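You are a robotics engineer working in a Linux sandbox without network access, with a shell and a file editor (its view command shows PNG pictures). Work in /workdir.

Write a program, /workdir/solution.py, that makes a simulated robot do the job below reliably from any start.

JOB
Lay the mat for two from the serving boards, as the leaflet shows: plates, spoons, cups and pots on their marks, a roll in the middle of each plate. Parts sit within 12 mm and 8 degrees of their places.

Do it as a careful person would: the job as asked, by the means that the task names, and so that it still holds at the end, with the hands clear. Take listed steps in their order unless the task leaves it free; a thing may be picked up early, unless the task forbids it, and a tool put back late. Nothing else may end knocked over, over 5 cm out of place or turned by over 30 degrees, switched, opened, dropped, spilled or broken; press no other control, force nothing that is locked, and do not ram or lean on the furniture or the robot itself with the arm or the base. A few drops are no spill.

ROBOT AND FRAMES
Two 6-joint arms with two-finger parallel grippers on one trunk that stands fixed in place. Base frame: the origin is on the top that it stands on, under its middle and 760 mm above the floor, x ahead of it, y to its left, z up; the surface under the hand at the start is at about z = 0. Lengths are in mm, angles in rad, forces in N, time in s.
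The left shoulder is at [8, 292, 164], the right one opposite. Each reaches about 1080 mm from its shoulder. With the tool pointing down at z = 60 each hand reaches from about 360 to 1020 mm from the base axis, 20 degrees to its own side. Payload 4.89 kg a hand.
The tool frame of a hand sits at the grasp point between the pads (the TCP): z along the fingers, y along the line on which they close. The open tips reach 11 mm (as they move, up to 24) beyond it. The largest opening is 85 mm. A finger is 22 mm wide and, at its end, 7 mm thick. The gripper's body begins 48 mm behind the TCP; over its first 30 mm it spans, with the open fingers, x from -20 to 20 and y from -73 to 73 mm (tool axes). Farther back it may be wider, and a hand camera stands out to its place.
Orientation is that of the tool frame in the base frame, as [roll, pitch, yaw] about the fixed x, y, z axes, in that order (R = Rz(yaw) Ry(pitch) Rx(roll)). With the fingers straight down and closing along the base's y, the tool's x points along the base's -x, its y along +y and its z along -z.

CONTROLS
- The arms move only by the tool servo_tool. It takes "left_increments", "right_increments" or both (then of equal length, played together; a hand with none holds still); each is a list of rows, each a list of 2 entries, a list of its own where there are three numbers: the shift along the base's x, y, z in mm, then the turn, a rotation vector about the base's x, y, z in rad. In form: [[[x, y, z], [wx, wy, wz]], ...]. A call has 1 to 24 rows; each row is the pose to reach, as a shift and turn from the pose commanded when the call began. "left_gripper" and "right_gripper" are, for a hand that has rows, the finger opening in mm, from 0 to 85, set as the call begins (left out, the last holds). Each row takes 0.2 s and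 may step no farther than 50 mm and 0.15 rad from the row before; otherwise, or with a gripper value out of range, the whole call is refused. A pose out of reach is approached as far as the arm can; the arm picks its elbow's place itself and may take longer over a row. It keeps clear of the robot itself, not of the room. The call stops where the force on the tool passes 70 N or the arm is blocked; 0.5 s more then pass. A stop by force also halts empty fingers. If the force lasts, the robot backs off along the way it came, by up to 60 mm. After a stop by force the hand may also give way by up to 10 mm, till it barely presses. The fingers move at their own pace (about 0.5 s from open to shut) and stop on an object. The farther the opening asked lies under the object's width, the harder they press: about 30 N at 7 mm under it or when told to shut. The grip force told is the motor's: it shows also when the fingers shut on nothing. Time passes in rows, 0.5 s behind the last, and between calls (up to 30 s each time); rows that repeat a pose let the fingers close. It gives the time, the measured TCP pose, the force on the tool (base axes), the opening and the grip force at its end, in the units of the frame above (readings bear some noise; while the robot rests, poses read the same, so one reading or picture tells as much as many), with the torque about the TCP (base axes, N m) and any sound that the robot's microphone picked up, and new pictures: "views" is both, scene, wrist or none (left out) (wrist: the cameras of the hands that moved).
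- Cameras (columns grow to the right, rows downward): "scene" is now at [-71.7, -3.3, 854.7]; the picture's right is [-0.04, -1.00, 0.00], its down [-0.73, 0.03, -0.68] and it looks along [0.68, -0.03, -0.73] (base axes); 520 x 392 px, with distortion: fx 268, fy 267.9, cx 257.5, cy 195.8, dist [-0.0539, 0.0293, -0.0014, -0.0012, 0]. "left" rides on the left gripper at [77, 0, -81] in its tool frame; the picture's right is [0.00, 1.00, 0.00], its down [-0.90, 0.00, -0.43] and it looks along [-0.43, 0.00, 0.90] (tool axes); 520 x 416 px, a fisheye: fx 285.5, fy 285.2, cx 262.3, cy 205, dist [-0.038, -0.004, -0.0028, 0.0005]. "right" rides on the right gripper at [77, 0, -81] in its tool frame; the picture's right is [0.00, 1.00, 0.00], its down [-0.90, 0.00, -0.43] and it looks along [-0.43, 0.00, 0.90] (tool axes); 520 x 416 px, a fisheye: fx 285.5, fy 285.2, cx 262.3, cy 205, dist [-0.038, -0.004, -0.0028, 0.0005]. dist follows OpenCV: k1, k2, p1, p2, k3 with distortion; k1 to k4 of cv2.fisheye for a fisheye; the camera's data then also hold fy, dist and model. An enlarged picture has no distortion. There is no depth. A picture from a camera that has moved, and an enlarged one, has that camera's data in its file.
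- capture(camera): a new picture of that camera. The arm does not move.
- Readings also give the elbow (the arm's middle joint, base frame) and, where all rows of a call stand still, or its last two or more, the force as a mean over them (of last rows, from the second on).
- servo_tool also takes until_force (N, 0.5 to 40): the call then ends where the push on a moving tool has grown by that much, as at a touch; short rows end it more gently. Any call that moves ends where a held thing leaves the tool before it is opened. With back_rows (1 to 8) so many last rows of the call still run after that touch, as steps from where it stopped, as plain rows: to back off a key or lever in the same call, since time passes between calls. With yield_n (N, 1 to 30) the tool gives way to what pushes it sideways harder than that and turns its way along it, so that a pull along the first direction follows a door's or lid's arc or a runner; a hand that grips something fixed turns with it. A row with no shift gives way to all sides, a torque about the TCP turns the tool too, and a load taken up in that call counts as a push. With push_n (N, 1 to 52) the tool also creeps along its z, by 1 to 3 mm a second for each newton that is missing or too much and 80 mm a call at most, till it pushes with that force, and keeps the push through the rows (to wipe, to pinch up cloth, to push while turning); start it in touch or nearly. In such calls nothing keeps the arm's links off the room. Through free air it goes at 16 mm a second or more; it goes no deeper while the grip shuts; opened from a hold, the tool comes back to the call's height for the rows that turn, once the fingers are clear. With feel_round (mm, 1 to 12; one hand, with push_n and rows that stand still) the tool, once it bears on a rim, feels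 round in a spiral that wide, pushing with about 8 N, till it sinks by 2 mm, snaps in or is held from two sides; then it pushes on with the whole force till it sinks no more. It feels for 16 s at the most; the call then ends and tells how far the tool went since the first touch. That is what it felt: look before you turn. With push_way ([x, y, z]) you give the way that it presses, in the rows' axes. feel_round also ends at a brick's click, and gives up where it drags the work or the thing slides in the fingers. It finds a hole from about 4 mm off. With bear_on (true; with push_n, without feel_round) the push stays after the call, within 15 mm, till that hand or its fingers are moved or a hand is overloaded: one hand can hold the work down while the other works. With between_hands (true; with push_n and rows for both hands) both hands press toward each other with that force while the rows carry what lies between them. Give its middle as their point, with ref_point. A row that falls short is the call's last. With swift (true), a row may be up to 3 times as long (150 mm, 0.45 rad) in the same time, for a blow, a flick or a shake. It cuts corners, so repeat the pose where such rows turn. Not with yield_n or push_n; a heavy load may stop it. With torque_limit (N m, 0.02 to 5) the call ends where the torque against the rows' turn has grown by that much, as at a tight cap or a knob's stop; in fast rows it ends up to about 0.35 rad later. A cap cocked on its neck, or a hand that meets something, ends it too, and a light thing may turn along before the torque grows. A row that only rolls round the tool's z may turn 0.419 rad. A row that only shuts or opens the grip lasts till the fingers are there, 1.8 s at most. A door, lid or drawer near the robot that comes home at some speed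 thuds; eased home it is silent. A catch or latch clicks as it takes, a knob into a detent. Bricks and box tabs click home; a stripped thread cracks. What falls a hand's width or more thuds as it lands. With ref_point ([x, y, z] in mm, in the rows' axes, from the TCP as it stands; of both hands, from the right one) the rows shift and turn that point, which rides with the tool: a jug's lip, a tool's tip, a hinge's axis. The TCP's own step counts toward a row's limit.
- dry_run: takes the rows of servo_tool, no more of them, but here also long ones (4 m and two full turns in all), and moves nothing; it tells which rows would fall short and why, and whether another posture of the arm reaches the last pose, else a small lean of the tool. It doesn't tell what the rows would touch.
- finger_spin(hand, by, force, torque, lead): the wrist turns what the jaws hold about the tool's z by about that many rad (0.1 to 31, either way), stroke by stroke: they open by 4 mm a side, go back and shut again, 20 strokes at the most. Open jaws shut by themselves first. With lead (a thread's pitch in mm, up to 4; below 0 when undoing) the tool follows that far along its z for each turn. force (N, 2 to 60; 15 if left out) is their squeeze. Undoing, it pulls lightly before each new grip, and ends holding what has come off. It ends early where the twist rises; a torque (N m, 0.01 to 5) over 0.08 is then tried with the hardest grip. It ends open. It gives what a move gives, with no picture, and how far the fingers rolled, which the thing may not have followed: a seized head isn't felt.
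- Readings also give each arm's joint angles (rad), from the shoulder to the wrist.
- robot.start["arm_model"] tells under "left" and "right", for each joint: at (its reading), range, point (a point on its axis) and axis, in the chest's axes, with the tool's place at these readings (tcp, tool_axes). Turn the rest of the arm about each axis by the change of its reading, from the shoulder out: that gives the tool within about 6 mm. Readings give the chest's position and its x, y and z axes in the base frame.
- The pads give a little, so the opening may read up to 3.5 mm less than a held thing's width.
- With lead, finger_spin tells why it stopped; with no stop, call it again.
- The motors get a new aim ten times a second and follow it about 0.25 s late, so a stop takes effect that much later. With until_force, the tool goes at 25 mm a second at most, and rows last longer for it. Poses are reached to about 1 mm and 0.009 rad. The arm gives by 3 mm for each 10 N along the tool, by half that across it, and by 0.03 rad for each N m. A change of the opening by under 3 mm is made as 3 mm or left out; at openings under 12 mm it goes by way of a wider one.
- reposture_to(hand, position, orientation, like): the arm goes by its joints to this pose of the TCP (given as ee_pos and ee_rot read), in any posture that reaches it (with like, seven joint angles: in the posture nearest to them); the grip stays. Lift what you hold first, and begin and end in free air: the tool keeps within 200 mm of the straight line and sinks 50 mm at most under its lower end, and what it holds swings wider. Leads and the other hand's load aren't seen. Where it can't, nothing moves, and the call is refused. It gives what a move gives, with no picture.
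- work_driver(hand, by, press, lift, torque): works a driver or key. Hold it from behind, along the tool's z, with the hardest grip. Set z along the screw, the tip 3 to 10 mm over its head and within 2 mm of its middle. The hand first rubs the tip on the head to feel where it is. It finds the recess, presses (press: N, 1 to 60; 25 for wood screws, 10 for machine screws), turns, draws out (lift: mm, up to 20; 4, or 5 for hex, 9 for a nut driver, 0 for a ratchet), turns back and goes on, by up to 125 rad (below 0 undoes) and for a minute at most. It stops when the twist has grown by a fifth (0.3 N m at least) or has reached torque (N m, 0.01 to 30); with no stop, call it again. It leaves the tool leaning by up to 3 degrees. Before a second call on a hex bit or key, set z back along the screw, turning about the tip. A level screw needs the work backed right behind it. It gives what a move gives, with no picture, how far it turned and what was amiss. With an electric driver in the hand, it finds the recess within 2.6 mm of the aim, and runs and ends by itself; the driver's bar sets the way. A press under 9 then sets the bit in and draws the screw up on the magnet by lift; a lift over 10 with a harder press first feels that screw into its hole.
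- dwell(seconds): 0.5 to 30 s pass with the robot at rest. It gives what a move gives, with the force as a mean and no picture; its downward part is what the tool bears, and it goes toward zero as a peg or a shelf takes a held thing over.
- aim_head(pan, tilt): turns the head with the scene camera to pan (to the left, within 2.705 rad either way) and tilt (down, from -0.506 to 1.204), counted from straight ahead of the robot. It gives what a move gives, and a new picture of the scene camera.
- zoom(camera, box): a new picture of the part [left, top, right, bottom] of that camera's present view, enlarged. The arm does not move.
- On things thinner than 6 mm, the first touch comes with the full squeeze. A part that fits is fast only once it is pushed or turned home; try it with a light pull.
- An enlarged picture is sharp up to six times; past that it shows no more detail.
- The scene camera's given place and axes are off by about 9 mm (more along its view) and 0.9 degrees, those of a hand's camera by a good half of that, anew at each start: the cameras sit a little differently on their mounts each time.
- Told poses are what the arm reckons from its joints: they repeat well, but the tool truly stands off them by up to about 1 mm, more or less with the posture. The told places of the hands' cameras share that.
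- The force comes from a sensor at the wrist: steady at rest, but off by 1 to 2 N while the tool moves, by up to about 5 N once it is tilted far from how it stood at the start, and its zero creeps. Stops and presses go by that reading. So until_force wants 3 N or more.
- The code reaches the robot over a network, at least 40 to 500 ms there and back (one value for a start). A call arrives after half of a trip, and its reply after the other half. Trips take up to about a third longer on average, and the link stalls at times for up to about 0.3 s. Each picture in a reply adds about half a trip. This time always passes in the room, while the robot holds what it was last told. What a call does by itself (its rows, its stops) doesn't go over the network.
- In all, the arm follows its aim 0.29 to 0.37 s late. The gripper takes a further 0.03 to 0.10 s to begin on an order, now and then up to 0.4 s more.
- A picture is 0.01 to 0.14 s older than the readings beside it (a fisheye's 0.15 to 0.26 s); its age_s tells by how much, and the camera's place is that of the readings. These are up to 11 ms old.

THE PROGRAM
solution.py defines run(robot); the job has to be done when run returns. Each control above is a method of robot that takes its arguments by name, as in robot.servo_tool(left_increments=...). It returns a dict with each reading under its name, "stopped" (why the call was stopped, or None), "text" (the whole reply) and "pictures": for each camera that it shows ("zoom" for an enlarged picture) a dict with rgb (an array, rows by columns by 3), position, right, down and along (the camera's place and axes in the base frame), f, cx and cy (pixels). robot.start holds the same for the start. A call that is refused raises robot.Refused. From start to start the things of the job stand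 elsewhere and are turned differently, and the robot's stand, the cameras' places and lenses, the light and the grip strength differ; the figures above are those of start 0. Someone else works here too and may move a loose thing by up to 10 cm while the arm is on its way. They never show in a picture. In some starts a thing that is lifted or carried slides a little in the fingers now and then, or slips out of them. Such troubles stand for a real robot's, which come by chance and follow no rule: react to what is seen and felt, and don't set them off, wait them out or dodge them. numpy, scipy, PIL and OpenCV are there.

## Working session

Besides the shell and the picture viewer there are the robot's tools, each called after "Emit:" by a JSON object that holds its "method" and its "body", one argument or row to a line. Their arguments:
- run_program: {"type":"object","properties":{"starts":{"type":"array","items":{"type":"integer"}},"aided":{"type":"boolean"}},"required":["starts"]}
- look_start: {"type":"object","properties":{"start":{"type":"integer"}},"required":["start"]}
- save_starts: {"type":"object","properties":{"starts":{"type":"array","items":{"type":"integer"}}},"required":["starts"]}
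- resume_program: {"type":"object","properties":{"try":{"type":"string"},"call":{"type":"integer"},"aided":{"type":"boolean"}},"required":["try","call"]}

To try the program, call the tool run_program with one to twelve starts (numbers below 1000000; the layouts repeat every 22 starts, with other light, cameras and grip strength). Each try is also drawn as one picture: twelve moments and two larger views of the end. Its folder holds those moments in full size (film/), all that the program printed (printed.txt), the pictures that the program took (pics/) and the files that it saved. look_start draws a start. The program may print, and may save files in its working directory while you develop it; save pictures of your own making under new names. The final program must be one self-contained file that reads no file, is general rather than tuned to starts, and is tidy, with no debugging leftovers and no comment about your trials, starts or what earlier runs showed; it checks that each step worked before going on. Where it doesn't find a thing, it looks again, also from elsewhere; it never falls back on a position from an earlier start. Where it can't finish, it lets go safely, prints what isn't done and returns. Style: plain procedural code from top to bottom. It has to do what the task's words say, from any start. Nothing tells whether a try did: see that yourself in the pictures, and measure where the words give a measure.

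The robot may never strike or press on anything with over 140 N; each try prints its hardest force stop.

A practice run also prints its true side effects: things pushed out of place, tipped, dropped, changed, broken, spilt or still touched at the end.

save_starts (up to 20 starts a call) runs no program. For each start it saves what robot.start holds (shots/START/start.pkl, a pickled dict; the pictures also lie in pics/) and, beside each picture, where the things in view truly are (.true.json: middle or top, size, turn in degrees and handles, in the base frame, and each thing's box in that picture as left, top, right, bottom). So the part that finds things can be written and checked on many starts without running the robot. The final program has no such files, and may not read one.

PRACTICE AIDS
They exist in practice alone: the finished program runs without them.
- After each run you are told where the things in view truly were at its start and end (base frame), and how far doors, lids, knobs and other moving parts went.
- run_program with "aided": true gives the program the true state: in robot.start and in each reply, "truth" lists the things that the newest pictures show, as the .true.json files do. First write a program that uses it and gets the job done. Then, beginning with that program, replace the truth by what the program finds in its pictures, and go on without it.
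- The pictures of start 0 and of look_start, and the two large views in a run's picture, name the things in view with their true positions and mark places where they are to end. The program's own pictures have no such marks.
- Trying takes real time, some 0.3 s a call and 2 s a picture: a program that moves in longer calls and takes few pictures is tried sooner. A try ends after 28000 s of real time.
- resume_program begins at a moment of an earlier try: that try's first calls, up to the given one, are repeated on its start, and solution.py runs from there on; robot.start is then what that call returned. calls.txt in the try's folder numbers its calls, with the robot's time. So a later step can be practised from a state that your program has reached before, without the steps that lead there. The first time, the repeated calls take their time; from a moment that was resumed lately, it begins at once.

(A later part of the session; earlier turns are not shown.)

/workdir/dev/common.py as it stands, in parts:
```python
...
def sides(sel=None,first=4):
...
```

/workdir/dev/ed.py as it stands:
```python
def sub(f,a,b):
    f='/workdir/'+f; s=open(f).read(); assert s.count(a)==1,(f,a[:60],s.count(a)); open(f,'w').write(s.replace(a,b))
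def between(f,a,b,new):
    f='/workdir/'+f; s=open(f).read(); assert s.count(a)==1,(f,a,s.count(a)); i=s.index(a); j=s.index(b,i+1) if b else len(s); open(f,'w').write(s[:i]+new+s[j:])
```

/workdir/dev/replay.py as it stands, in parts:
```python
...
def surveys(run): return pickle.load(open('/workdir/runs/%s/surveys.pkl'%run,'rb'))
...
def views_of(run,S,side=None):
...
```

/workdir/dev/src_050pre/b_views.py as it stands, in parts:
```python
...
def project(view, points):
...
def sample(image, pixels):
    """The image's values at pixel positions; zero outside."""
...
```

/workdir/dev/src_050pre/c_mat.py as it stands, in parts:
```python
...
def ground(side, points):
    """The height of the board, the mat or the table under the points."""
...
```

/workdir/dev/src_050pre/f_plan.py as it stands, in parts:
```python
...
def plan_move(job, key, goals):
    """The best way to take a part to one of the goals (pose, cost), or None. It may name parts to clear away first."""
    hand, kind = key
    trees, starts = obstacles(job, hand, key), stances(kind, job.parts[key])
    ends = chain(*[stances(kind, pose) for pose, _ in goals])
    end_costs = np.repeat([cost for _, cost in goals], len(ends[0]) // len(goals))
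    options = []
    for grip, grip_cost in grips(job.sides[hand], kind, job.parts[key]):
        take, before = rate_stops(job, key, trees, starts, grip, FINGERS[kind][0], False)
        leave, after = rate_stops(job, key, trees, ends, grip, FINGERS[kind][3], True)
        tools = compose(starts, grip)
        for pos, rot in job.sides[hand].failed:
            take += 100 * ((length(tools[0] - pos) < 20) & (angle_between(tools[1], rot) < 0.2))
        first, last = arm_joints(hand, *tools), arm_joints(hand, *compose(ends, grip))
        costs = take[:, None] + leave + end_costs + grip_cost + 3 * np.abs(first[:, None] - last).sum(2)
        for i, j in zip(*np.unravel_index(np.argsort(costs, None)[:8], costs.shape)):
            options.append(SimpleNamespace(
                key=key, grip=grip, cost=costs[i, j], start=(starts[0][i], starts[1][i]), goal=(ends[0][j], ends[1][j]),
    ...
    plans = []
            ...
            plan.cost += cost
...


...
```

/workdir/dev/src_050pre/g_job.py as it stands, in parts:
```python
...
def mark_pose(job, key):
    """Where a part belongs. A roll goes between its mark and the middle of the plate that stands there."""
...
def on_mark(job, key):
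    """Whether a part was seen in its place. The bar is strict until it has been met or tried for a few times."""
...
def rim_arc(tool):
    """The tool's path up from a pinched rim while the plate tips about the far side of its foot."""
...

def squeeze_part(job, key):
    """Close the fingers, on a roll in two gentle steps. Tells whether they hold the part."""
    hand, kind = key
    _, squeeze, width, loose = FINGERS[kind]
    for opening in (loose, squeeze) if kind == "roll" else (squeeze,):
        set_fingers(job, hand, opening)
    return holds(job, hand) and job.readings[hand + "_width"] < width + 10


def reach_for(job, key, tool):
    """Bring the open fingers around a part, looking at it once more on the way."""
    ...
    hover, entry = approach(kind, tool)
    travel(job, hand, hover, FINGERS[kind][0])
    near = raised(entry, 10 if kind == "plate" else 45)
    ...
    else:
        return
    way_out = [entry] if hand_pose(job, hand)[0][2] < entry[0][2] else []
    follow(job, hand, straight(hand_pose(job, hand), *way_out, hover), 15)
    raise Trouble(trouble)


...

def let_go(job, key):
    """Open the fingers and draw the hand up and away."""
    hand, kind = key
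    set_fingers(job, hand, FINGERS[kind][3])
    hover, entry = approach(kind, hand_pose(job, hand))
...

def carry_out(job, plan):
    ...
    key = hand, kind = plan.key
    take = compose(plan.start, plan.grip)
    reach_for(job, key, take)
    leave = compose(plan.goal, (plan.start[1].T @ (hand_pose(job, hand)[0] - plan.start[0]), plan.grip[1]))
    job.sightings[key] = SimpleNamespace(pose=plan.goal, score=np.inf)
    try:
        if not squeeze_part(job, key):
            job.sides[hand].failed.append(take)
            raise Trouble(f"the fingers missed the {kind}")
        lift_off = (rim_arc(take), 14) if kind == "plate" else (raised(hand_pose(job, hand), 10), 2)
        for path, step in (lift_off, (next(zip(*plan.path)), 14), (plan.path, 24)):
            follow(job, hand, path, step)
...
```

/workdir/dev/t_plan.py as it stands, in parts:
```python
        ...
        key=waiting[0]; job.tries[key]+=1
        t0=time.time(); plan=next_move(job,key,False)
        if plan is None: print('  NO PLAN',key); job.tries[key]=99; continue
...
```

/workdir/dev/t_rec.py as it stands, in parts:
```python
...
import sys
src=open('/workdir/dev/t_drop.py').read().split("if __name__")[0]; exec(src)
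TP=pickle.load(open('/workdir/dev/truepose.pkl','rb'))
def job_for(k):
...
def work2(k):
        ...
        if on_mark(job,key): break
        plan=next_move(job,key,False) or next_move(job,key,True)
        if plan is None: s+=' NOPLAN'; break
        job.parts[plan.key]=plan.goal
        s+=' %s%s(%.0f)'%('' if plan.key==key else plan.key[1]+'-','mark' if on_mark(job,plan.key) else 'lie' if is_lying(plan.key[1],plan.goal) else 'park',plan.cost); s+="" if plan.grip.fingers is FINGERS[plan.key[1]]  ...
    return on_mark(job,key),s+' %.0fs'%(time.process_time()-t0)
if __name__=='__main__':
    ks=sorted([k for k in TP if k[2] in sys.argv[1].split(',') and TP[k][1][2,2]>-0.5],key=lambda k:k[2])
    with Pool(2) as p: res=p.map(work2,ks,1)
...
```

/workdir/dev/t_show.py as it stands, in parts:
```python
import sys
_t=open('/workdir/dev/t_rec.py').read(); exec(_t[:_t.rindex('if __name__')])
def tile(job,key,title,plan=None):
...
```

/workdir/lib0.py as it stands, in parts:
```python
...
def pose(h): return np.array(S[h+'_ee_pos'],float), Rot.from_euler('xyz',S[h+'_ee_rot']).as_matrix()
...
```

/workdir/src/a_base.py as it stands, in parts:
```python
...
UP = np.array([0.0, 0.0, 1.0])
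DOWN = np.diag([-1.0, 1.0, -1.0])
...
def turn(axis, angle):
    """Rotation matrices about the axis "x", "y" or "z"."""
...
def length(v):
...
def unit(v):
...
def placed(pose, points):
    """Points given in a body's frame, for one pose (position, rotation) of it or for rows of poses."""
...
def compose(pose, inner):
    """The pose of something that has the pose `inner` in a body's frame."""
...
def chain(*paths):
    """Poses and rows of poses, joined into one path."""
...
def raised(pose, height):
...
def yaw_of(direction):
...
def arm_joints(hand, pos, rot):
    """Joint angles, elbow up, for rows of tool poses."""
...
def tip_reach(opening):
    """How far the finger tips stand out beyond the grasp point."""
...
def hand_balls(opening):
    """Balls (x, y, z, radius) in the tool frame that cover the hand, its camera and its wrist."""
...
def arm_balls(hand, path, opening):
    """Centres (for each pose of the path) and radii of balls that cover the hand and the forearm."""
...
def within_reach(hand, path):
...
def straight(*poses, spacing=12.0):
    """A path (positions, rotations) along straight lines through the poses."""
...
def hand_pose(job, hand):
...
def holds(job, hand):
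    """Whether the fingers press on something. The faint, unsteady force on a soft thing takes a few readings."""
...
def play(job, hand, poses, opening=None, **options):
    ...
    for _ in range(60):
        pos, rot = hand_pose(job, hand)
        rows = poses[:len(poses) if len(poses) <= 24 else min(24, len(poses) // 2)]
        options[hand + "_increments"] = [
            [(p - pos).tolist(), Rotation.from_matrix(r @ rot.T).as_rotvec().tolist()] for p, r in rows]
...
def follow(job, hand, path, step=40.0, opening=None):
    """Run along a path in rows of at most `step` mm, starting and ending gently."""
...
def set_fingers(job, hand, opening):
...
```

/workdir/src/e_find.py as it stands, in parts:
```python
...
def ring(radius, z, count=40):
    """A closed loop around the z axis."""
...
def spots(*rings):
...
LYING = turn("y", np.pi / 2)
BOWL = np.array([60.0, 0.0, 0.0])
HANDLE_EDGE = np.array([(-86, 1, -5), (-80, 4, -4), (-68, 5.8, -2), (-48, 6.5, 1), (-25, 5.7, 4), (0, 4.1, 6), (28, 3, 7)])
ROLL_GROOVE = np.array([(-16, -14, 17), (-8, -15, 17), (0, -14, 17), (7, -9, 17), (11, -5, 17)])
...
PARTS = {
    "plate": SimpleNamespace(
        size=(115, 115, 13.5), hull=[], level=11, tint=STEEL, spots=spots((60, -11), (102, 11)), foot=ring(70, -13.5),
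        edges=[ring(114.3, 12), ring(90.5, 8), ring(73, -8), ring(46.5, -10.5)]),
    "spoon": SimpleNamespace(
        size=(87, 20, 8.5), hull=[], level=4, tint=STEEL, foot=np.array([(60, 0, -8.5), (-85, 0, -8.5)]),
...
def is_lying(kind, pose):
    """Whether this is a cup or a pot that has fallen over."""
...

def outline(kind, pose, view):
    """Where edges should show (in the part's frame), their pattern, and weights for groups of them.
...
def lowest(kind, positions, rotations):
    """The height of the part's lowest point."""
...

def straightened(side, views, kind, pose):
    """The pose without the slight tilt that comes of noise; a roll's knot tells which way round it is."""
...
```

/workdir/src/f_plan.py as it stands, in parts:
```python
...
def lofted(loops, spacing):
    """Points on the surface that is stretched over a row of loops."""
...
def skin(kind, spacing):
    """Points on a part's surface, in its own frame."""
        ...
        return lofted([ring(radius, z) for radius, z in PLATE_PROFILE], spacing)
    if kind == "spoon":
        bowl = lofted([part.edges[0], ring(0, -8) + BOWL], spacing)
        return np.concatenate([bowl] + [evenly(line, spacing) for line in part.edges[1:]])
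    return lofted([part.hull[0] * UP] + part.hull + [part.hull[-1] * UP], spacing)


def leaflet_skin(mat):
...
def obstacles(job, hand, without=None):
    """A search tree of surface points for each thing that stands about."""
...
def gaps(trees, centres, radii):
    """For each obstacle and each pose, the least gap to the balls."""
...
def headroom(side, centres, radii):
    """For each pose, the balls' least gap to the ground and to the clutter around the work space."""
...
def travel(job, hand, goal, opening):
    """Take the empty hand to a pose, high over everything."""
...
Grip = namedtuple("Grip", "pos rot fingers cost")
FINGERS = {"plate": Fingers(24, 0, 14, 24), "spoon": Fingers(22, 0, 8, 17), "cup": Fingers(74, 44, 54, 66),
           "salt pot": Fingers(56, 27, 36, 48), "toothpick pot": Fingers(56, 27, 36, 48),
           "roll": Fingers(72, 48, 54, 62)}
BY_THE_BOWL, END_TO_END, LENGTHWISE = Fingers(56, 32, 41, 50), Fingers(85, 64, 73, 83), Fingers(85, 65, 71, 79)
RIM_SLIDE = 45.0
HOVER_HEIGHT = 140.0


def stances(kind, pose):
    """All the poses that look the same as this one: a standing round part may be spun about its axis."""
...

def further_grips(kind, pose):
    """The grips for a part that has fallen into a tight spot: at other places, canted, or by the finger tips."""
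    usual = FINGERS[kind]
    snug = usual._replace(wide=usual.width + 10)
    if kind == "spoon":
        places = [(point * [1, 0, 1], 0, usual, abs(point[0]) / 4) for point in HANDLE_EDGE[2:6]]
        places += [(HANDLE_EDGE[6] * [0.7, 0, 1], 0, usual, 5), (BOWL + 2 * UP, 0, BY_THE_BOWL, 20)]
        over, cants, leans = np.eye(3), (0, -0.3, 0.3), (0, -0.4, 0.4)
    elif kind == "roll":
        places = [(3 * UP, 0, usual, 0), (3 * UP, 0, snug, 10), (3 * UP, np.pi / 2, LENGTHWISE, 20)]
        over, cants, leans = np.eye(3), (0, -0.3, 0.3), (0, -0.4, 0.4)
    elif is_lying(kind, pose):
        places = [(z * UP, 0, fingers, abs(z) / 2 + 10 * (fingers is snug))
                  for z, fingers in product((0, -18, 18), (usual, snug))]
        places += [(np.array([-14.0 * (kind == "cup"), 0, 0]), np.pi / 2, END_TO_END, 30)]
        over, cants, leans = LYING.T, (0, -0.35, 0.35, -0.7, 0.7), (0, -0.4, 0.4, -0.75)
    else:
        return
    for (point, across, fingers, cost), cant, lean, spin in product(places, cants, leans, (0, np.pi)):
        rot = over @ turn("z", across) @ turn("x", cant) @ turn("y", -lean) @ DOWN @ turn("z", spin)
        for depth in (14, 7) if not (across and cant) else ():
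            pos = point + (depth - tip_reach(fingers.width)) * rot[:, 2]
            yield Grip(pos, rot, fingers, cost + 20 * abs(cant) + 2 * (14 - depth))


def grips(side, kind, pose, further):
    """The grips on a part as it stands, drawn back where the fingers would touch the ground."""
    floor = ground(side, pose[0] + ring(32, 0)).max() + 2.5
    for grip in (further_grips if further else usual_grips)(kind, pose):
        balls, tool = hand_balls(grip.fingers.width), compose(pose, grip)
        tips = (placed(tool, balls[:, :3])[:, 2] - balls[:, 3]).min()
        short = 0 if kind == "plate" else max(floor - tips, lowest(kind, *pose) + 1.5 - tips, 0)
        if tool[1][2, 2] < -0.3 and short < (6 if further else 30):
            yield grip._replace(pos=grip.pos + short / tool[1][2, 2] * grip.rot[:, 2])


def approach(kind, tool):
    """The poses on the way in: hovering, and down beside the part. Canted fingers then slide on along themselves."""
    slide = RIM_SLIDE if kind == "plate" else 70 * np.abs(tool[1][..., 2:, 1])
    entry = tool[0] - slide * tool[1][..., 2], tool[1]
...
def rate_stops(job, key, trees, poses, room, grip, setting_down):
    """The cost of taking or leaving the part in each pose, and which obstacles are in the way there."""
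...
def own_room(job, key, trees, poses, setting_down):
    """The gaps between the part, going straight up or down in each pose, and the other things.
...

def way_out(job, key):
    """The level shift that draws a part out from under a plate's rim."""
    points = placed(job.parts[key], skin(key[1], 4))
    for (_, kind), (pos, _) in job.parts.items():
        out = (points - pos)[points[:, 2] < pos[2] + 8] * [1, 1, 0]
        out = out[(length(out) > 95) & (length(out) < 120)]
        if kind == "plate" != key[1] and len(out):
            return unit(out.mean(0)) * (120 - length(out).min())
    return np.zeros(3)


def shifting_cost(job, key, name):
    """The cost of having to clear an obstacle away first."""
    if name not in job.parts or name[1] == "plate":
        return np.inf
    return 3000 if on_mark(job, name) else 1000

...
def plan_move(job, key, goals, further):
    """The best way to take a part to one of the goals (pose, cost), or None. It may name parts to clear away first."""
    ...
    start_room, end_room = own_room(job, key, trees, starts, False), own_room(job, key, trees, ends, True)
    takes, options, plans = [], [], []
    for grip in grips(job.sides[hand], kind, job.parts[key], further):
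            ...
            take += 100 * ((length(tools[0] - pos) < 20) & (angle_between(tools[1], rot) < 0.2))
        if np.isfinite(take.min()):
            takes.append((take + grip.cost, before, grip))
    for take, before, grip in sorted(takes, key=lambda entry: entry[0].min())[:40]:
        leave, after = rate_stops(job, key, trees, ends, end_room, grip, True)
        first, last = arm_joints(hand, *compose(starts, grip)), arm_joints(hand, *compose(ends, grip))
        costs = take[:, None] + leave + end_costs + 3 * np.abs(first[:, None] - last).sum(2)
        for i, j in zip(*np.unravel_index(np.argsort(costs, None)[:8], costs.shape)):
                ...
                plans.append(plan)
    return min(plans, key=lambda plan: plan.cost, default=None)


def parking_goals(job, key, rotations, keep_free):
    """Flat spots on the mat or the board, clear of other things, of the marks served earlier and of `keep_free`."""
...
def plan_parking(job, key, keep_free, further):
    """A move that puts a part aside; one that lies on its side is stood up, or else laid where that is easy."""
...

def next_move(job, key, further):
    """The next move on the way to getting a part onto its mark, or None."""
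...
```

```bash
cd /workdir && cat > dev/t_why.py <<'E'
import sys
_t=open('/workdir/dev/t_rec.py').read(); exec(_t[:_t.rindex('if __name__')])
s,h,kind=sys.argv[1:4]
k=[k for k in TP if k[0][9:]==s and k[2]==kind and surveys(k[0])[k[1]]['hand']==h][0]
job,key=job_for(k); trees=obstacles(job,h,key); pose=job.parts[key]; print(pose[0],pose[1]*10,way_out(job,key))
starts=stances(kind,pose); ends=stances(kind,mark_pose(job,key))
sr,er=own_room(job,key,trees,starts,False),own_room(job,key,trees,ends,True); print(sr.T,er.T[0])
rows=[]
for g in grips(job.sides[h],kind,pose,True):
    tool=compose(starts,g); hover,entry=approach(kind,tool); path=chain(tool,entry,hover)
    c,r=arm_balls(h,path,g.fingers.wide); G=gaps(trees,c,r).min(1)
    take,_=rate_stops(job,key,trees,starts,sr,g,False); leave,_=rate_stops(job,key,trees,ends,er,g,True)
    rows.append((G.min(),'pos %s z %s w%d c%.0f gap %.1f %s reach %s head %.1f take %.0f leave %.0f'%(g.pos,tool[1][0][:,2],g.fingers.wide,g.cost,G.min(),list(trees)[G.argmin()],within_reach(h,path).all(),headroom(job.sides[h],c,r).min(),take.min(),leave.min())))
print(len(rows))
for _,l in sorted(rows,key=lambda r:-r[0])[:int(sys.argv[4]) if len(sys.argv)>4 else 14]: print(l)
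E
for a in "11 right spoon" "8 right spoon"; do OMP_NUM_THREADS=1 python dev/t_why.py $a; done;  OMP_NUM_THREADS=1 python dev/t_why.py 13 right "salt pot"
```

```text
[ 703.3 -358.5   24. ] [[ 3.9 -9.1  1.4]
 [ 9.1  4.   1.1]
 [-1.6  0.9  9.8]] [0. 0. 0.]
[[45. 45. 45. 45. 45. 45. 45. 45. 45. 45.]] [19.8 22.5  inf  inf  inf  inf  inf  inf  inf 45. ]
190
pos [-72.2  -2.9   7.4] z [-0.2  0.4 -0.9] w22 c23 gap 13.9 ('right', 'plate') reach True head 9.2 take 10 leave inf
pos [-72.2  -2.9   7.4] z [-0.2  0.4 -0.9] w22 c23 gap 13.9 ('right', 'plate') reach True head 9.2 take 10 leave inf
pos [-74.9  -4.8  13.6] z [-0.2  0.4 -0.9] w22 c37 gap 13.8 ('right', 'plate') reach True head 15.5 take 10 leave inf
pos [-74.9  -4.8  13.6] z [-0.2  0.4 -0.9] w22 c37 gap 13.8 ('right', 'plate') reach True head 15.5 take 10 leave inf
pos [-68.    0.   15.7] z [-0.1 -0.1 -1. ] w22 c31 gap 13.0 ('right', 'plate') reach True head 19.8 take 10 leave inf
pos [-68.    0.   15.7] z [-0.1 -0.1 -1. ] w22 c31 gap 13.0 ('right', 'plate') reach True head 19.8 take 10 leave inf
pos [-74.9   4.8  13.6] z [ 0.3  0.1 -1. ] w22 c37 gap 12.8 ('right', 'plate') reach True head 17.6 take 12 leave inf
pos [-74.9   4.8  13.6] z [ 0.3  0.1 -1. ] w22 c37 gap 12.8 ('right', 'plate') reach True head 17.6 take 12 leave inf
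pos [-74.9   0.   14.3] z [ 0.   0.3 -1. ] w22 c31 gap 12.6 ('right', 'plate') reach True head 19.3 take 11 leave inf
pos [-74.9   0.   14.3] z [ 0.   0.3 -1. ] w22 c31 gap 12.6 ('right', 'plate') reach True head 19.3 take 11 leave inf
pos [-72.2   0.    7.8] z [ 0.   0.3 -1. ] w22 c17 gap 12.3 ('right', 'plate') reach True head 12.6 take 12 leave inf
pos [-72.2   0.    7.8] z [ 0.   0.3 -1. ] w22 c17 gap 12.3 ('right', 'plate') reach True head 12.6 take 12 leave inf
pos [-68.    0.    8.7] z [-0.1 -0.1 -1. ] w22 c17 gap 11.9 ('right', 'plate') reach True head 12.9 take 12 leave inf
pos [-68.    0.    8.7] z [-0.1 -0.1 -1. ] w22 c17 gap 11.9 ('right', 'plate') reach True head 12.9 take 12 leave inf
[ 790.  -208.7   11.3] [[-10.   -0.4   0. ]
 [  0.4 -10.    0. ]
 [  0.    0.   10. ]] [-2.8 14.5  0. ]
[[45. 45. 45. 45. 45. 45. 45. 45. 45. 45.]] [14.7 21.9  inf  inf  inf  inf  inf  inf  inf 45. ]
110
pos [19.6 -5.2 23.9] z [-0.  -0.3 -1. ] w22 c25 gap -1.2 ('right', 'plate') reach True head 3.4 take inf leave 26
pos [19.6 -5.2 23.9] z [-0.  -0.3 -1. ] w22 c25 gap -1.2 ('right', 'plate') reach True head 3.4 take inf leave 26
pos [ 0.  -5.2 22.9] z [-0.  -0.3 -1. ] w22 c20 gap -1.5 ('right', 'plate') reach True head 2.4 take inf leave 31
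pos [ 0.  -5.2 22.9] z [-0.  -0.3 -1. ] w22 c20 gap -1.5 ('right', 'plate') reach True head 2.4 take inf leave 31
pos [-57.4  -6.6  22.2] z [-0.4 -0.3 -0.9] w22 c32 gap -1.9 ('right', 'plate') reach False head 0.6 take inf leave inf
pos [-57.4  -6.6  22.2] z [-0.4 -0.3 -0.9] w22 c32 gap -1.9 ('right', 'plate') reach False head 0.6 take inf leave inf
pos [ 0.  -4.7 21.2] z [-0.  -0.3 -1. ] w22 c6 gap -2.1 ('right', 'plate') reach True head 0.7 take inf leave 38
pos [ 0.  -4.7 21.2] z [-0.  -0.3 -1. ] w22 c6 gap -2.1 ('right', 'plate') reach True head 0.7 take inf leave 38
pos [-33.1  -5.6  22.2] z [-0.4 -0.3 -0.9] w22 c26 gap -2.2 ('right', 'plate') reach False head 0.6 take inf leave inf
pos [-33.1  -5.6  22.2] z [-0.4 -0.3 -0.9] w22 c26 gap -2.2 ('right', 'plate') reach False head 0.6 take inf leave inf
pos [-7.2 -5.  22.2] z [-0.4 -0.3 -0.9] w22 c20 gap -2.3 ('right', 'plate') reach False head 0.6 take inf leave inf
pos [-7.2 -5.  22.2] z [-0.4 -0.3 -0.9] w22 c20 gap -2.3 ('right', 'plate') reach False head 0.6 take inf leave inf
pos [ 0.   0.  23.7] z [ 0.  0. -1.] w22 c14 gap -2.3 ('right', 'plate') reach False head 6.6 take inf leave inf
pos [ 0.   0.  23.7] z [ 0.  0. -1.] w22 c14 gap -2.3 ('right', 'plate') reach True head 6.6 take inf leave 37
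[ 554.9 -289.3   17.6] [[  0.  -10.    0.9]
 [  0.    0.9  10. ]
 [-10.    0.    0. ]] [0. 0. 0.]
[[45. 45. 45. 45. 45. 45. 45. 45. 45. 45.]] [35.4  inf  inf  inf  inf  inf  inf  inf  inf 45. ]
256
pos [-15.6  -5.7 -25. ] z [-0.3  0.4 -0.9] w56 c30 gap 43.9 leaflet reach True head 1.9 take 1 leave inf
pos [-15.6  -5.7 -25. ] z [-0.3  0.4 -0.9] w46 c40 gap 43.7 leaflet reach True head 2.0 take 1 leave inf
pos [-15.   -0.  -24.4] z [ 0.   0.4 -0.9] w56 c23 gap 36.1 leaflet reach True head -1.9 take inf leave inf
pos [-15.   -0.  -24.4] z [ 0.   0.4 -0.9] w46 c33 gap 36.1 leaflet reach True head 0.6 take 1 leave inf
pos [ -9.5  -0.  -22. ] z [ 0.   0.4 -0.9] w56 c9 gap 33.8 leaflet reach True head -5.6 take inf leave inf
pos [ -9.5  -0.  -22. ] z [ 0.   0.4 -0.9] w46 c19 gap 33.8 leaflet reach True head -1.4 take inf leave inf
pos [-15.6   5.7 -25. ] z [ 0.4  0.4 -0.9] w56 c30 gap 32.6 leaflet reach True head -14.0 take inf leave inf
pos [-15.6   5.7 -25. ] z [ 0.4  0.4 -0.9] w46 c40 gap 32.6 leaflet reach True head -13.8 take inf leave inf
pos [-17.6 -14.8 -18. ] z [-0.6  0.1 -0.8] w46 c47 gap 30.4 ('right', 'plate') reach True head 0.3 take 2 leave inf
pos [-17.6 -14.8 -18. ] z [-0.6  0.1 -0.8] w46 c47 gap 30.4 ('right', 'plate') reach True head 0.3 take 2 leave inf
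pos [-17.6 -14.8 -18. ] z [-0.6  0.1 -0.8] w56 c37 gap 28.9 ('right', 'plate') reach True head -1.5 take inf leave inf
pos [-17.6 -14.8 -18. ] z [-0.6  0.1 -0.8] w56 c37 gap 28.9 ('right', 'plate') reach True head -1.5 take inf leave inf
pos [-15.6  -5.7  -7. ] z [-0.3  0.4 -0.9] w56 c21 gap 26.0 leaflet reach True head 1.9 take 2 leave inf
pos [-15.6  -5.7  -7. ] z [-0.3  0.4 -0.9] w46 c31 gap 25.7 leaflet reach True head 2.0 take 2 leave inf
```

```bash
cd /workdir && python - <<'E'
exec(open('dev/ed.py').read())
between('src/f_plan.py','    if kind == "spoon":\n        places','    elif kind == "roll":','''    if kind == "spoon":
        places = [(point * [1, 0, 1], 0, usual, abs(point[0]) / 4) for point in HANDLE_EDGE[2:6]]
        places += [(HANDLE_EDGE[1] * [0.96, 0, 1], 0, snug, 30), (HANDLE_EDGE[6] * [0.7, 0, 1], 0, usual, 5),
                   (BOWL + 2 * UP, 0, BY_THE_BOWL, 20)]
        over, cants, leans = np.eye(3), (0, -0.3, 0.3), (0, -0.4, 0.4)
''')
between('src/f_plan.py','def grips(side','def approach','''def grips(side, kind, pose, further):
    """The grips on a part, drawn back where the fingers would touch the ground, here or where it is to lie."""
    floor = max(ground(side, pose[0] + ring(32, 0)).max() + 2.5, lowest(kind, *pose) + 1.5)
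    for grip in (further_grips if further else usual_grips)(kind, pose):
        balls, tool = hand_balls(grip.fingers.width), compose(pose, grip)
        here, there = ((placed(held, balls[:, :3])[:, 2] - balls[:, 3]).min() for held in (tool, grip))
        short = max(floor - here, 1.5 - PARTS[kind].size[2] - there if kind == "spoon" else 0, 0)
        if kind == "plate":
            yield grip
        elif tool[1][2, 2] < -0.3 and short < (6 if further else 30):
            yield grip._replace(pos=grip.pos + short / tool[1][2, 2] * grip.rot[:, 2])


''')
sub('src/f_plan.py','''        if np.isfinite(take.min()):
            takes.append((take + grip.cost, before, grip))
    for take, before, grip in sorted(takes, key=lambda entry: entry[0].min())[:40]:
''','''        if np.isinf(take.min()):
            continue
''')
sub('src/f_plan.py','takes, options, plans = [], [], []','options, plans = [], []')
sub('src/f_plan.py','arm_joints(hand, *compose(starts, grip)), arm','arm_joints(hand, *tools), arm')
sub('src/f_plan.py','leave + end_costs + 3','leave + end_costs + grip.cost + 3')
sub('src/f_plan.py','return 3000 if on_mark(job, name) else 1000','return UNDOING if on_mark(job, name) else 1000')
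sub('src/f_plan.py','HOVER_HEIGHT = 140.0\n','HOVER_HEIGHT = 140.0\nUNDOING = 3000.0\n')
between('src/f_plan.py','def next_move',None,'''def cheapest(*plans):
    return min(filter(None, plans), key=lambda plan: plan.cost, default=None)


def next_move(job, key):
    """The next move on the way to getting a part onto its mark, or None. What is laid is moved only as a last resort."""
    pos, rot = mark_pose(job, key)
    goals = [((pos + shift * rot[:, 1], rot), 8 * abs(shift)) for shift in ((0, -3, 3) if key[1] == "spoon" else (0,))]
    plan, keep_free = None, np.zeros((0, 3))
    for further in (False, True):
        if not plan or plan.cost > UNDOING:
            plan = cheapest(plan, plan_move(job, key, goals, further))
        if not plan or plan.cost > UNDOING and is_lying(key[1], job.parts[key]):
            plan = cheapest(plan, plan_parking(job, key, keep_free, further))
    for _ in range(3):
        if not plan or not plan.blockers:
            return plan
        tools = chain(compose(plan.start, plan.grip), compose(plan.goal, plan.grip))
        balls = arm_balls(plan.key[0], chain(tools, approach(plan.key[1], tools)[1]), 60)[0].reshape(-1, 3)
        keep_free = np.r_[keep_free, balls[balls[:, 2] < 110], placed(plan.goal, skin(plan.key[1], 8))]
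        blocker = plan.blockers[0]
        plan = plan_parking(job, blocker, keep_free, False) or plan_parking(job, blocker, keep_free, True)
    return None
''')
sub('src/f_plan.py','    return min(plans, key=lambda plan: plan.cost, default=None)\n','    return cheapest(*plans)\n')
sub('dev/t_rec.py','plan=next_move(job,key,False) or next_move(job,key,True)','plan=next_move(job,key)')
sub('dev/t_plan.py','plan=next_move(job,key,False)','plan=next_move(job,key)')
E
time OMP_NUM_THREADS=1 timeout 560 python dev/t_rec.py "cup,salt pot,toothpick pot,spoon" | grep -v " mark([0-9]*)\[w[0-9]* c[0-9]\] [01]s"
```

```text
    6       right cup      [651  32  29] tilt  90: lie(87)[w85 c30] mark(91) 5s
    10      left  cup      [607 262  30] tilt  90: lie(41)[w74 c15] mark(32) 1s
    11      right cup      [ 756 -260   31] tilt  90: mark(98)[w74 c30] 2s
    12      right cup      [ 644 -115   28] tilt  90: mark(124)[w64 c47] 2s
    12      left  cup      [920 163  26] tilt  90: lie(67)[w74 c21] mark(34) 1s
    14      right cup      [ 801 -201   31] tilt  90: park(75)[w74 c7] mark(29) 1s
    14      left  cup      [628 233  28] tilt  90: lie(48)[w74 c15] mark(36) 1s
    7       right cup      [ 764 -165   39] tilt  63: mark(53)[w74 c7] 3s
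    7       left  cup      [594 198  28] tilt  90: mark(147)[w74 c37] 2s
    8       right cup      [ 791 -186   31] tilt  90: lie(80)[w74 c15] mark(47) 2s
    8       left  cup      [864 257  28] tilt  90: lie(91)[w74 c15] mark(31) 1s
    9       right cup      [ 801 -179   30] tilt  90: mark(107)[w74 c21] 2s
    9       left  cup      [562 248  26] tilt  90: lie(51)[w74 c21] mark(32) 1s
    10      right salt pot [ 670 -305   20] tilt  90: mark(76)[w56 c30] 1s
    11      right salt pot [ 773 -372   28] tilt  90: mark(70)[w46 c38] 2s
BAD 13      right salt pot [ 554 -290   17] tilt  90: NOPLAN 21s
    14      right salt pot [ 843 -565   26] tilt  90: lie(41)[w56 c15] mark(33) 1s
    10      right spoon    [777 -81  11] tilt   0: mark(72)[w22 c31] 1s
    11      right spoon    [ 703 -260   24] tilt  10: mark(82)[w22 c31] 1s
    14      right spoon    [ 717 -304   28] tilt  15: mark(71)[w22 c31] 1s
    7       right spoon    [784 -67  10] tilt   0: mark(75)[w22 c31] 1s
BAD 8       right spoon    [ 789 -108   11] tilt   0: NOPLAN 1s
BAD 6       left  toothpic [384 224  17] tilt  90: NOPLAN 2s
    10      left  toothpic [680 182  21] tilt  90: lie(68)[w56 c9] mark(52) 4s
    11      left  toothpic [712 283  26] tilt  90: mark(100)[w56 c21] 2s
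    12      left  toothpic [811 225  21] tilt  90: cup-park(42)[w74 c0] park(188) mark(51) 5s
    13      left  toothpic [634  97  38] tilt  57: park(190)[w56 c30] mark(56) 7s
    14      left  toothpic [679 278  19] tilt  90: cup-park(38)[w74 c0] mark(60) 5s
    7       left  toothpic [861 401  25] tilt  90: roll-park(54)[w72 c0] lie(41) mark(48) 5s
    8       left  toothpic [736 264  27] tilt  90: mark(85)[w56 c21] 2s
    9       left  toothpic [802 115  25] tilt  90: lie(104)[w56 c15] mark(60) 2s
3 bad of 52
real	0m47.538s
user	1m33.260s
sys	0m0.453s
```

```bash
cd /workdir && python - <<'E'
exec(open('dev/ed.py').read())
between('src/f_plan.py','def plan_parking','def cheapest','''def plan_parking(job, key, keep_free, further):
    """A move that puts a part aside; one that lies on its side is stood up, or else laid where that is easy."""
    level = turn("z", np.arange(16) * np.pi / 8)
    choices = [(level if key[1] in ("spoon", "roll") else level[:1], 40)]
    if is_lying(key[1], job.parts[key]):
        choices.append((level[6:11] @ LYING, 90))
    plans = []
    for rotations, detour in choices:
        goals = [(pose, cost + detour) for pose, cost in parking_goals(job, key, rotations, keep_free)]
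        plans.append(plan_move(job, key, goals, further) if goals else None)
    return cheapest(*plans)


''')
between('src/f_plan.py','    plan, keep_free = None','    for _ in range(3):\n        if not plan or not','''    plan, keep_free, lying = None, np.zeros((0, 3)), is_lying(key[1], job.parts[key])
    for further in (False, True):
        if not plan or plan.cost > (130 if lying else UNDOING):
            plan = cheapest(plan, plan_move(job, key, goals, further))
            if not plan or lying:
                plan = cheapest(plan, plan_parking(job, key, keep_free, further))
''')
E
time OMP_NUM_THREADS=1 timeout 560 python dev/t_rec.py "cup,salt pot,toothpick pot" | grep -v " mark([0-9]*)\[w[0-9]* c[0-9]\] [01]s"
cat > /tmp/w.py <<'E'
import sys
_t=open('/workdir/dev/t_rec.py').read(); exec(_t[:_t.rindex('if __name__')])
k=[k for k in TP if k[0][9:]=='13' and k[2]=='salt pot'][0]
job,key=job_for(k)
_cp=carry_path; n=[0]
def carry_path(job,key,trees,start,goal,grip):
    r=_cp(job,key,trees,start,goal,grip); n[0]+=1
    if n[0]<6:
        for lift in (25,70,130):
            p=compose(chain(raised(start,lift),raised(goal,lift)),grip); c,rad=arm_balls(key[0],p,36)
            print(goal[0],lift,within_reach(key[0],p),headroom(job.sides[key[0]],c,rad),gaps(trees,c,rad).min(0),gaps(trees,placed(chain(raised(start,lift)),skin(key[1],7)),4).min())
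    return r
next_move(job,key); print(n)
E
OMP_NUM_THREADS=1 python /tmp/w.py
```

```text
    6       right cup      [651  32  29] tilt  90: lie(177)[w85 c30] park(78) mark(29) 7s
    6       left  cup      [756 301  32] tilt  90: mark(37)[w74 c0] 2s
    10      left  cup      [607 262  30] tilt  90: lie(109)[w74 c0] mark(32) 10s
    11      right cup      [ 756 -260   31] tilt  90: mark(98)[w74 c30] 8s
    12      right cup      [ 644 -115   28] tilt  90: mark(124)[w64 c47] 9s
    12      left  cup      [920 163  26] tilt  90: lie(142)[w74 c0] mark(35) 9s
    13      right cup      [ 748 -260   39] tilt  66: mark(60)[w74 c0] 2s
    14      right cup      [ 801 -201   31] tilt  90: park(115)[w74 c7] mark(29) 2s
    14      left  cup      [628 233  28] tilt  90: mark(42)[w74 c7] 8s
    7       right cup      [ 764 -165   39] tilt  63: mark(53)[w74 c7] 13s
    7       left  cup      [594 198  28] tilt  90: mark(147)[w74 c37] 6s
    8       right cup      [ 791 -186   31] tilt  90: lie(135)[w74 c0] park(76) mark(28) 13s
    8       left  cup      [864 257  28] tilt  90: lie(135)[w74 c7] mark(31) 8s
    9       right cup      [ 801 -179   30] tilt  90: mark(107)[w74 c21] 8s
    9       left  cup      [562 248  26] tilt  90: lie(116)[w74 c0] mark(32) 7s
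    10      right salt pot [ 670 -305   20] tilt  90: mark(76)[w56 c30] 5s
    11      right salt pot [ 773 -372   28] tilt  90: mark(70)[w46 c38] 7s
BAD 13      right salt pot [ 554 -290   17] tilt  90: NOPLAN 23s
    14      right salt pot [ 843 -565   26] tilt  90: lie(116)[w56 c0] mark(33) 8s
BAD 6       left  toothpic [384 224  17] tilt  90: NOPLAN 2s
    10      left  toothpic [680 182  21] tilt  90: lie(158)[w56 c9] mark(52) 5s
    11      left  toothpic [712 283  26] tilt  90: mark(100)[w56 c21] 12s
    12      left  toothpic [811 225  21] tilt  90: lie(173)[w85 c30] mark(53) 5s
    13      left  toothpic [634  97  38] tilt  57: lie(144)[w56 c0] mark(49) 11s
    14      left  toothpic [679 278  19] tilt  90: lie(162)[w56 c23] mark(67) 8s
    7       left  toothpic [861 401  25] tilt  90: mark(137)[w46 c31] 8s
    8       left  toothpic [736 264  27] tilt  90: mark(85)[w56 c21] 10s
    9       left  toothpic [802 115  25] tilt  90: lie(166)[w56 c14] mark(60) 9s
2 bad of 36
[ 601.9 -408.9   26. ] 25 [ True  True] [18.5 27.9] [15.9 45. ] -2.0567196315839302
[ 601.9 -408.9   26. ] 70 [ True  True] [39.7 72.9] [17. 45.] -2.5395840615000065
[ 601.9 -408.9   26. ] 130 [ True  True] [ 90.5 125.6] [22.4 45. ] -2.4740745754047917
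[ 649.9 -408.9   26. ] 25 [ True  True] [18.5 27.9] [15.9 45. ] -2.0567196315839302
[ 649.9 -408.9   26. ] 70 [ True  True] [39.7 72.9] [17. 45.] -2.5395840615000065
[ 649.9 -408.9   26. ] 130 [ True  True] [ 90.5 132.9] [22.4 45. ] -2.4740745754047917
[ 625.9 -444.9   26. ] 25 [ True  True] [18.5 27.9] [15.9 45. ] -2.0567196315839302
[ 625.9 -444.9   26. ] 70 [ True  True] [39.7 72.9] [17. 45.] -2.5395840615000065
[ 625.9 -444.9   26. ] 130 [ True  True] [ 90.5 132.9] [22.4 45. ] -2.4740745754047917
[ 601.9 -480.9   26. ] 25 [ True  True] [18.5 27.9] [15.9 45. ] -2.0567196315839302
[ 601.9 -480.9   26. ] 70 [ True  True] [39.7 72.9] [17. 45.] -2.5395840615000065
[ 601.9 -480.9   26. ] 130 [ True  True] [ 90.5 125.6] [22.4 45. ] -2.4740745754047917
[ 697.9 -408.9   26. ] 25 [ True  True] [18.5 27.9] [15.9 45. ] -2.0567196315839302
[ 697.9 -408.9   26. ] 70 [ True  True] [39.7 72.9] [17. 45.] -2.5395840615000065
[ 697.9 -408.9   26. ] 130 [ True  True] [ 90.5 132.9] [22.4 45. ] -2.4740745754047917
[264]
real	2m5.033s
user	3m51.651s
sys	0m1.924s
```

```bash
cd /workdir && cat dev/t_knot.py; cat dev/runviews.py; ls runs | tail -25; du -sh runs
```

```text
import sys
src=open('/workdir/dev/t_drop.py').read().split("if __name__")[0]; exec(src)
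TP=pickle.load(open('/workdir/dev/truepose.pkl','rb'))
def work2(k):
    run,i,kind=k; S=surveys(run)[i]; S['pics']=S['pics'][:7]; views=views_of(run,S); tp=TP[k]
    top=tp[0]+level_grid((-19,-19),(20,20),1.5,15).reshape(-1,3); top=top[length((top-tp[0])[:,:2])<19]
    out=[]
    for v in views:
        px=project(v,top)
        if sample(v.free,px).min()>0.9:
            d=cv2.morphologyEx(v.logs[...,1].copy(),cv2.MORPH_BLACKHAT,np.ones((11,11)))
            out.append(np.percentile(sample(d,px),97))
    return '%s %d tilt %.0f %s'%(run[9:],i,np.degrees(np.arccos(tp[1][2,2])),(100*np.sort(out)).astype(int))
if __name__=='__main__':
    with Pool(2) as p: print('\n'.join(p.map(work2,[k for k in TP if k[2]=='roll'],1)))
import json,os
def load_view(run,n,side,opening=85):
    f=glob.glob('%s/pics/%03d_*.json'%(run,n))[0]
    p=json.load(open(f)); p['rgb']=cv2.imread(f[:-4]+'png')[...,::-1].copy()
    y=np.array(p['right']); d=np.array(p['down']); a=np.array(p['along'])
    x=unit(-0.9*d-0.43*a); z=np.cross(x,y); R=np.stack([x,y,z],1)
    pos=np.array(p['position'])-R@[77,0,-81]
    v=make_view(p,(pos,R),opening,side); v.rgb=p['rgb']; v.pose=(pos,R); return v
def pic_numbers(run):
    return sorted({int(os.path.basename(f).split('_')[0]) for f in glob.glob(run+'/pics/*.json')})
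041_start13
042_start81
043_start58
043_start70
043_start72
043_start83
043_start84
043_start85
043_start87
043_start88
043_start90
043_start92
043_start93
045_start5
046_start5
047_start6
048_start10
048_start11
048_start12
048_start13
048_start14
048_start7
048_start8
048_start9
049_start58
3.7G	runs
```

```bash
cd /workdir && cat > dev/t_knot2.py <<'E'
import sys
src=open('/workdir/dev/t_drop.py').read().split("if __name__")[0]; exec(src)
def knot(views,pos):
    top=pos+spots((5,15),(10,15),(15,15))
    top=pos+lofted([ring(0,15),ring(18,15)],1.5)
    out=[]
    for v in views:
        px=project(v,top)
        if sample(v.free,px).min()>0.9:
            out.append(np.percentile(sample(cv2.morphologyEx(v.logs[...,1].copy(),cv2.MORPH_BLACKHAT,np.ones((11,11))),px),97))
    return out
def work2(run):
    res=[]
    try: SS=surveys(run)
    except Exception: return res
    for i,S in enumerate(SS):
        key=(S['hand'],'roll')
        if key in S['parts'] and (i<2 or i>=len(SS)-3):
            try: o=knot(views_of(run,S),S['parts'][key][0])
            except Exception as e: continue
            res.append((np.median(o) if o else -1,run,i,len(o),(100*np.sort(o)).astype(int)))
    return res
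if __name__=='__main__':
    runs=[os.path.basename(d) for p in ('033','042','043','023','019','031') for d in glob.glob('/workdir/runs/%s_*'%p)]
    with Pool(2) as p: res=sorted(sum(p.map(work2,runs,1),[]),key=lambda r:r[0])
    print(len(res))
    for r in res[:12]+res[-2:]: print(r)
E
time OMP_NUM_THREADS=1 timeout 560 python dev/t_knot2.py; OMP_NUM_THREADS=1 python dev/t_knot.py
```

```text
193
(np.float32(0.20013727), '019_start13', 17, 8, array([11, 13, 16, 19, 20, 24, 26, 31]))
(np.float32(0.2781078), '033_start73', 1, 5, array([22, 24, 27, 39, 47]))
(np.float32(0.28338665), '043_start93', 0, 5, array([25, 28, 28, 29, 39]))
(np.float32(0.29039), '023_start65', 1, 4, array([17, 25, 32, 39]))
(np.float32(0.29530254), '023_start58', 0, 3, array([28, 29, 39]))
(np.float32(0.30112368), '043_start58', 0, 3, array([28, 30, 38]))
(np.float32(0.3136379), '033_start74', 1, 5, array([28, 30, 31, 33, 35]))
(np.float32(0.31447107), '019_start5', 0, 5, array([28, 30, 31, 36, 40]))
(np.float32(0.3173972), '033_start82', 0, 3, array([23, 31, 35]))
(np.float32(0.3179152), '019_start8', 1, 6, array([24, 25, 29, 33, 36, 36]))
(np.float32(0.3222317), '023_start60', 0, 5, array([28, 29, 32, 35, 37]))
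(np.float32(0.33576596), '043_start84', 0, 3, array([20, 33, 39]))
(np.float32(0.7737528), '019_start17', 0, 6, array([35, 47, 70, 84, 88, 93]))
(np.float32(0.78684455), '033_start79', 0, 6, array([30, 51, 74, 82, 96, 97]))
6 2 tilt 3 [30 41 53 60]
6 3 tilt 3 [51 62 63 64]
10 3 tilt 3 [32 37 43 50]
10 4 tilt 4 [41 41 49]
11 2 tilt 34 [42 43 55 56 59]
11 3 tilt 7 [62 66 68]
12 5 tilt 177 [2 2 2 6]
12 6 tilt 2 [41 47 51 68]
13 3 tilt 4 [31 31 45 67 70]
13 4 tilt 175 [2 3 6 7]
14 3 tilt 137 [2 2 2 2 6]
14 4 tilt 6 [44 45 71]
7 2 tilt 4 [36 36 61]
7 3 tilt 5 [42 46 49 52 54]
8 2 tilt 4 [39 41 41 42 47]
8 3 tilt 2 [39 46 56]
9 2 tilt 178 [1 1 1 3]
9 3 tilt 3 [45 63 63 65]
real	0m33.298s
user	0m50.689s
sys	0m10.996s
```

```bash
cd /workdir && python - <<'E'
exec(open('dev/ed.py').read())
sub('src/e_find.py','''def outline(kind''','''def is_upturned(kind, pose):
    """Whether this is a spoon or a roll that lies on its back."""
    return kind in ("spoon", "roll") and pose[1][2, 2] < 0


def outline(kind''')
between('src/e_find.py','def straightened',None,'''def roll_pose(views, pos, rot):
    """The knot on a roll tells which way round it lies; where none shows, it lies on its back."""
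    top, grooves, light = pos + lofted([ring(0, 15), ring(18, 15)], 1.5), [], np.zeros(2)
    ways = rot, rot @ turn("z", np.pi)
    for view in views:
        if sample(view.free, project(view, top)).min() > 0.9:
            green = view.logs[..., 1].copy()
            dark = cv2.morphologyEx(green, cv2.MORPH_BLACKHAT, np.ones((11, 11)))
            grooves.append(np.percentile(sample(dark, project(view, top)), 97))
            light += [sample(green, project(view, placed((pos, way), ROLL_GROOVE))).sum() for way in ways]
    if len(grooves) > 1 and np.median(grooves) < 0.1:
        return pos, rot @ turn("x", np.pi)
    return pos, ways[light.argmin()]


def straightened(side, views, kind, pose):
    """The pose without the slight tilt that comes of noise."""
    pos, rot = pose
    tilt = np.arccos(np.clip(rot[2, 2], -1, 1))
    if is_lying(kind, pose):
        return pos, turn("z", yaw_of(rot[:, 2])) @ turn("y", tilt if abs(tilt - np.pi / 2) > 0.2 else np.pi / 2)
    if tilt < {"roll": 0.25, "spoon": 0.12}.get(kind, 0.09):
        rot = turn("z", yaw_of(rot[:, 0]))
    if kind == "roll":
        return roll_pose(views, pos, rot)
    if kind == "plate":
        under = ground(side, pos + ring(30, 0)) + PARTS[kind].size[2]
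        if np.ptp(under) == 0 and abs(under[0] - pos[2]) < 6:
            pos = np.r_[pos[:2], under[0]]
    return pos, rot
''')
between('src/f_plan.py','def further_grips','def grips(side','''def further_grips(kind, pose):
    """The grips for a part that has fallen: at other places, canted, by the finger tips, or flat to turn it over."""
    usual = FINGERS[kind]
    snug = usual._replace(wide=usual.width + 10)
    over, cants, leans = np.eye(3), (0, -0.3, 0.3), (0, -0.4, 0.4)
    if is_upturned(kind, pose):
        points = HANDLE_EDGE[2:5] * [1, 0, 1] if kind == "spoon" else np.array([(-12, 0, -3), (12, 0, -3)])
        places = [(point, 0, usual, 0) for point in points]
        over, cants, leans = turn("x", np.pi), (0,), (-1.08, -0.95, -0.8, 0.8, 0.95, 1.08)
    elif kind == "spoon":
        places = [(point * [1, 0, 1], 0, usual, abs(point[0]) / 4) for point in HANDLE_EDGE[2:6]]
        places += [(HANDLE_EDGE[1] * [0.96, 0, 1], 0, snug, 30), (HANDLE_EDGE[6] * [0.7, 0, 1], 0, usual, 5),
                   (BOWL + 2 * UP, 0, BY_THE_BOWL, 20)]
    elif kind == "roll":
        places = [(3 * UP, 0, usual, 0), (3 * UP, 0, snug, 10), (3 * UP, np.pi / 2, LENGTHWISE, 20)]
    elif is_lying(kind, pose):
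        places = [(z * UP, 0, fingers, abs(z) / 2 + 10 * (fingers is snug))
                  for z, fingers in product((0, -18, 18), (usual, snug))]
        places += [(np.array([-14.0 * (kind == "cup"), 0, 0]), np.pi / 2, END_TO_END, 30)]
        over, cants, leans = LYING.T, (0, -0.35, 0.35, -0.7, 0.7), (0, -0.4, 0.4, -0.75)
    else:
        return
    for (point, across, fingers, cost), cant, lean, spin in product(places, cants, leans, (0, np.pi)):
        rot = over @ turn("z", across) @ turn("x", cant) @ turn("y", -lean) @ DOWN @ turn("z", spin)
        for depth in (14, 7) if not (across and cant) else ():
            pos = point + (depth - tip_reach(fingers.width)) * rot[:, 2]
            yield Grip(pos, rot, fingers, cost + 20 * abs(cant) + 2 * (14 - depth))


''')
sub('src/f_plan.py','''there if kind == "spoon" else 0, 0)''','''there if kind == "spoon" and grip.rot[2, 2] < 0 else 0, 0)''')
sub('src/f_plan.py','''        choices.append((level[6:11] @ LYING, 90))
''','''        choices.append((level[6:11] @ LYING, 90))
    if is_upturned(key[1], job.parts[key]):
        choices = [(level @ turn("y", way * slope), 200 * slope) for slope in (0.7, 0.85, 1.0, 1.12) for way in (-1, 1)]
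''')
sub('src/f_plan.py','''    """A move that puts a part aside; one that lies on its side is stood up, or else laid where that is easy."""''','''    """A move that puts a part aside.

    One that lies on its side is stood up, or else laid where that is easy. One that lies on its back
    is turned over far enough to settle the right way up.
    """''')
between('src/f_plan.py','def way_out','def shifting_cost','''def way_out(job, key):
    """The level shift that draws a part out from under a plate's rim, or off the leaflet."""
    points = placed(job.parts[key], skin(key[1], 4))
    for (_, kind), (pos, _) in job.parts.items():
        out = (points - pos)[points[:, 2] < pos[2] + 8] * [1, 1, 0]
        out = out[(length(out) > 95) & (length(out) < 120)]
        if kind == "plate" != key[1] and len(out):
            return unit(out.mean(0)) * (120 - length(out).min())
    leaflet = job.sides[key[0]].leaflet
    distances, nearest = cKDTree(leaflet).query(points)
    return unit((job.parts[key][0] - leaflet[nearest[distances.argmin()]]) * [1, 1, 0]) * max(12 - distances.min(), 0)


''')
# the job
sub('src/g_job.py','''def squeeze_part(job, key):
    """Close the fingers, on a roll in two gentle steps. Tells whether they hold the part."""
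    hand, kind = key
    _, squeeze, width, loose = FINGERS[kind]
    for opening in (loose, squeeze) if kind == "roll" else (squeeze,):
        set_fingers(job, hand, opening)
    return holds(job, hand) and job.readings[hand + "_width"] < width + 10
''','''def squeeze_part(job, key, fingers):
    """Close the fingers, on a roll in two gentle steps. Tells whether they hold the part."""
    hand, kind = key
    for opening in (fingers.loose, fingers.squeeze) if kind == "roll" else (fingers.squeeze,):
        set_fingers(job, hand, opening)
    return holds(job, hand) and job.readings[hand + "_width"] < fingers.width + 10
''')
sub('src/g_job.py','def reach_for(job, key, tool):','def reach_for(job, key, tool, opening):')
sub('src/g_job.py','travel(job, hand, hover, FINGERS[kind][0])','travel(job, hand, hover, opening)')
sub('src/g_job.py','def let_go(job, key):','def let_go(job, key, opening):')
sub('src/g_job.py','set_fingers(job, hand, FINGERS[kind][3])','set_fingers(job, hand, opening)')
sub('src/g_job.py','    reach_for(job, key, take)\n','    reach_for(job, key, take, fingers.wide)\n')
sub('src/g_job.py','    take = compose(plan.start, plan.grip)\n','    take, fingers = compose(plan.start, plan.grip), plan.grip.fingers\n')
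sub('src/g_job.py','plan.start[0]), plan.grip[1]))','plan.start[0]), plan.grip.rot))')
sub('src/g_job.py','if not squeeze_part(job, key):','if not squeeze_part(job, key, fingers):')
sub('src/g_job.py','        let_go(job, key)\n','        let_go(job, key, fingers.loose)\n')
sub('src/g_job.py','''        lift_off = (rim_arc(take), 14) if kind == "plate" else (raised(hand_pose(job, hand), 10), 2)
''','''        pos, rot = hand_pose(job, hand)
        lift_off = (rim_arc(take), 14) if kind == "plate" else ((pos + way_out(job, key) + 10 * UP, rot), 2)
''')
sub('src/g_job.py','''    way_out = [entry] if hand_pose(job, hand)[0][2] < entry[0][2] else []
    follow(job, hand, straight(hand_pose(job, hand), *way_out, hover), 15)''','''    way_back = [entry] if hand_pose(job, hand)[0][2] < entry[0][2] else []
    follow(job, hand, straight(hand_pose(job, hand), *way_back, hover), 15)''')
sub('dev/t_rec.py',' and TP[k][1][2,2]>-0.5',' and (TP[k][1][2,2]<-0.5 or not os.environ.get("U"))')
sub('dev/t_rec.py','        job.parts[plan.key]=plan.goal\n','        job.parts[plan.key]=plan.goal\n        if plan.key[1] in ("spoon","roll") and plan.goal[1][2,2]<0.9:\n            s+=" TURN%.0f z%s>%s"%(np.degrees(np.arccos(plan.goal[1][2,2])),compose(plan.start,plan.grip)[1][:,2],compose(plan.goal,plan.grip)[1][:,2]); job.parts[plan.key]=(np.r_[plan.goal[0][:2],8+PARTS[plan.key[1]].size[2]],turn("z",yaw_of(plan.goal[1][:,0])))\n')
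E
time U=1 OMP_NUM_THREADS=1 timeout 560 python dev/t_rec.py "spoon,roll"
```

```text
BAD 12      right roll     [ 798 -196   24] tilt 177: NOPLAN 18s
    13      left  roll     [879 213  20] tilt 175: TURN57 z[ 0.  -0.9 -0.5]>[-0.3  0.8 -0.5] park(274)[w72 c0] mark(47) 20s
    14      right roll     [ 811 -289   31] tilt 137: TURN49 z[-0.3  0.1 -0.9]>[-0.4 -0.9 -0.4] park(266)[w72 c0] mark(40) 21s
    9       right roll     [ 746 -238   24] tilt 178: salt pot-park(76)[w56 c5] TURN57 z[ 0.5  0.6 -0.6]>[ 0.   0.9 -0.4] park(298) mark(41) 49s
BAD 11      left  spoon    [713 256  16] tilt 175: NOPLAN 9s
BAD 13      right spoon    [772 -79  15] tilt 175: NOPLAN 9s
3 bad of 6
real	1m9.979s
user	2m4.655s
sys	0m2.605s
```

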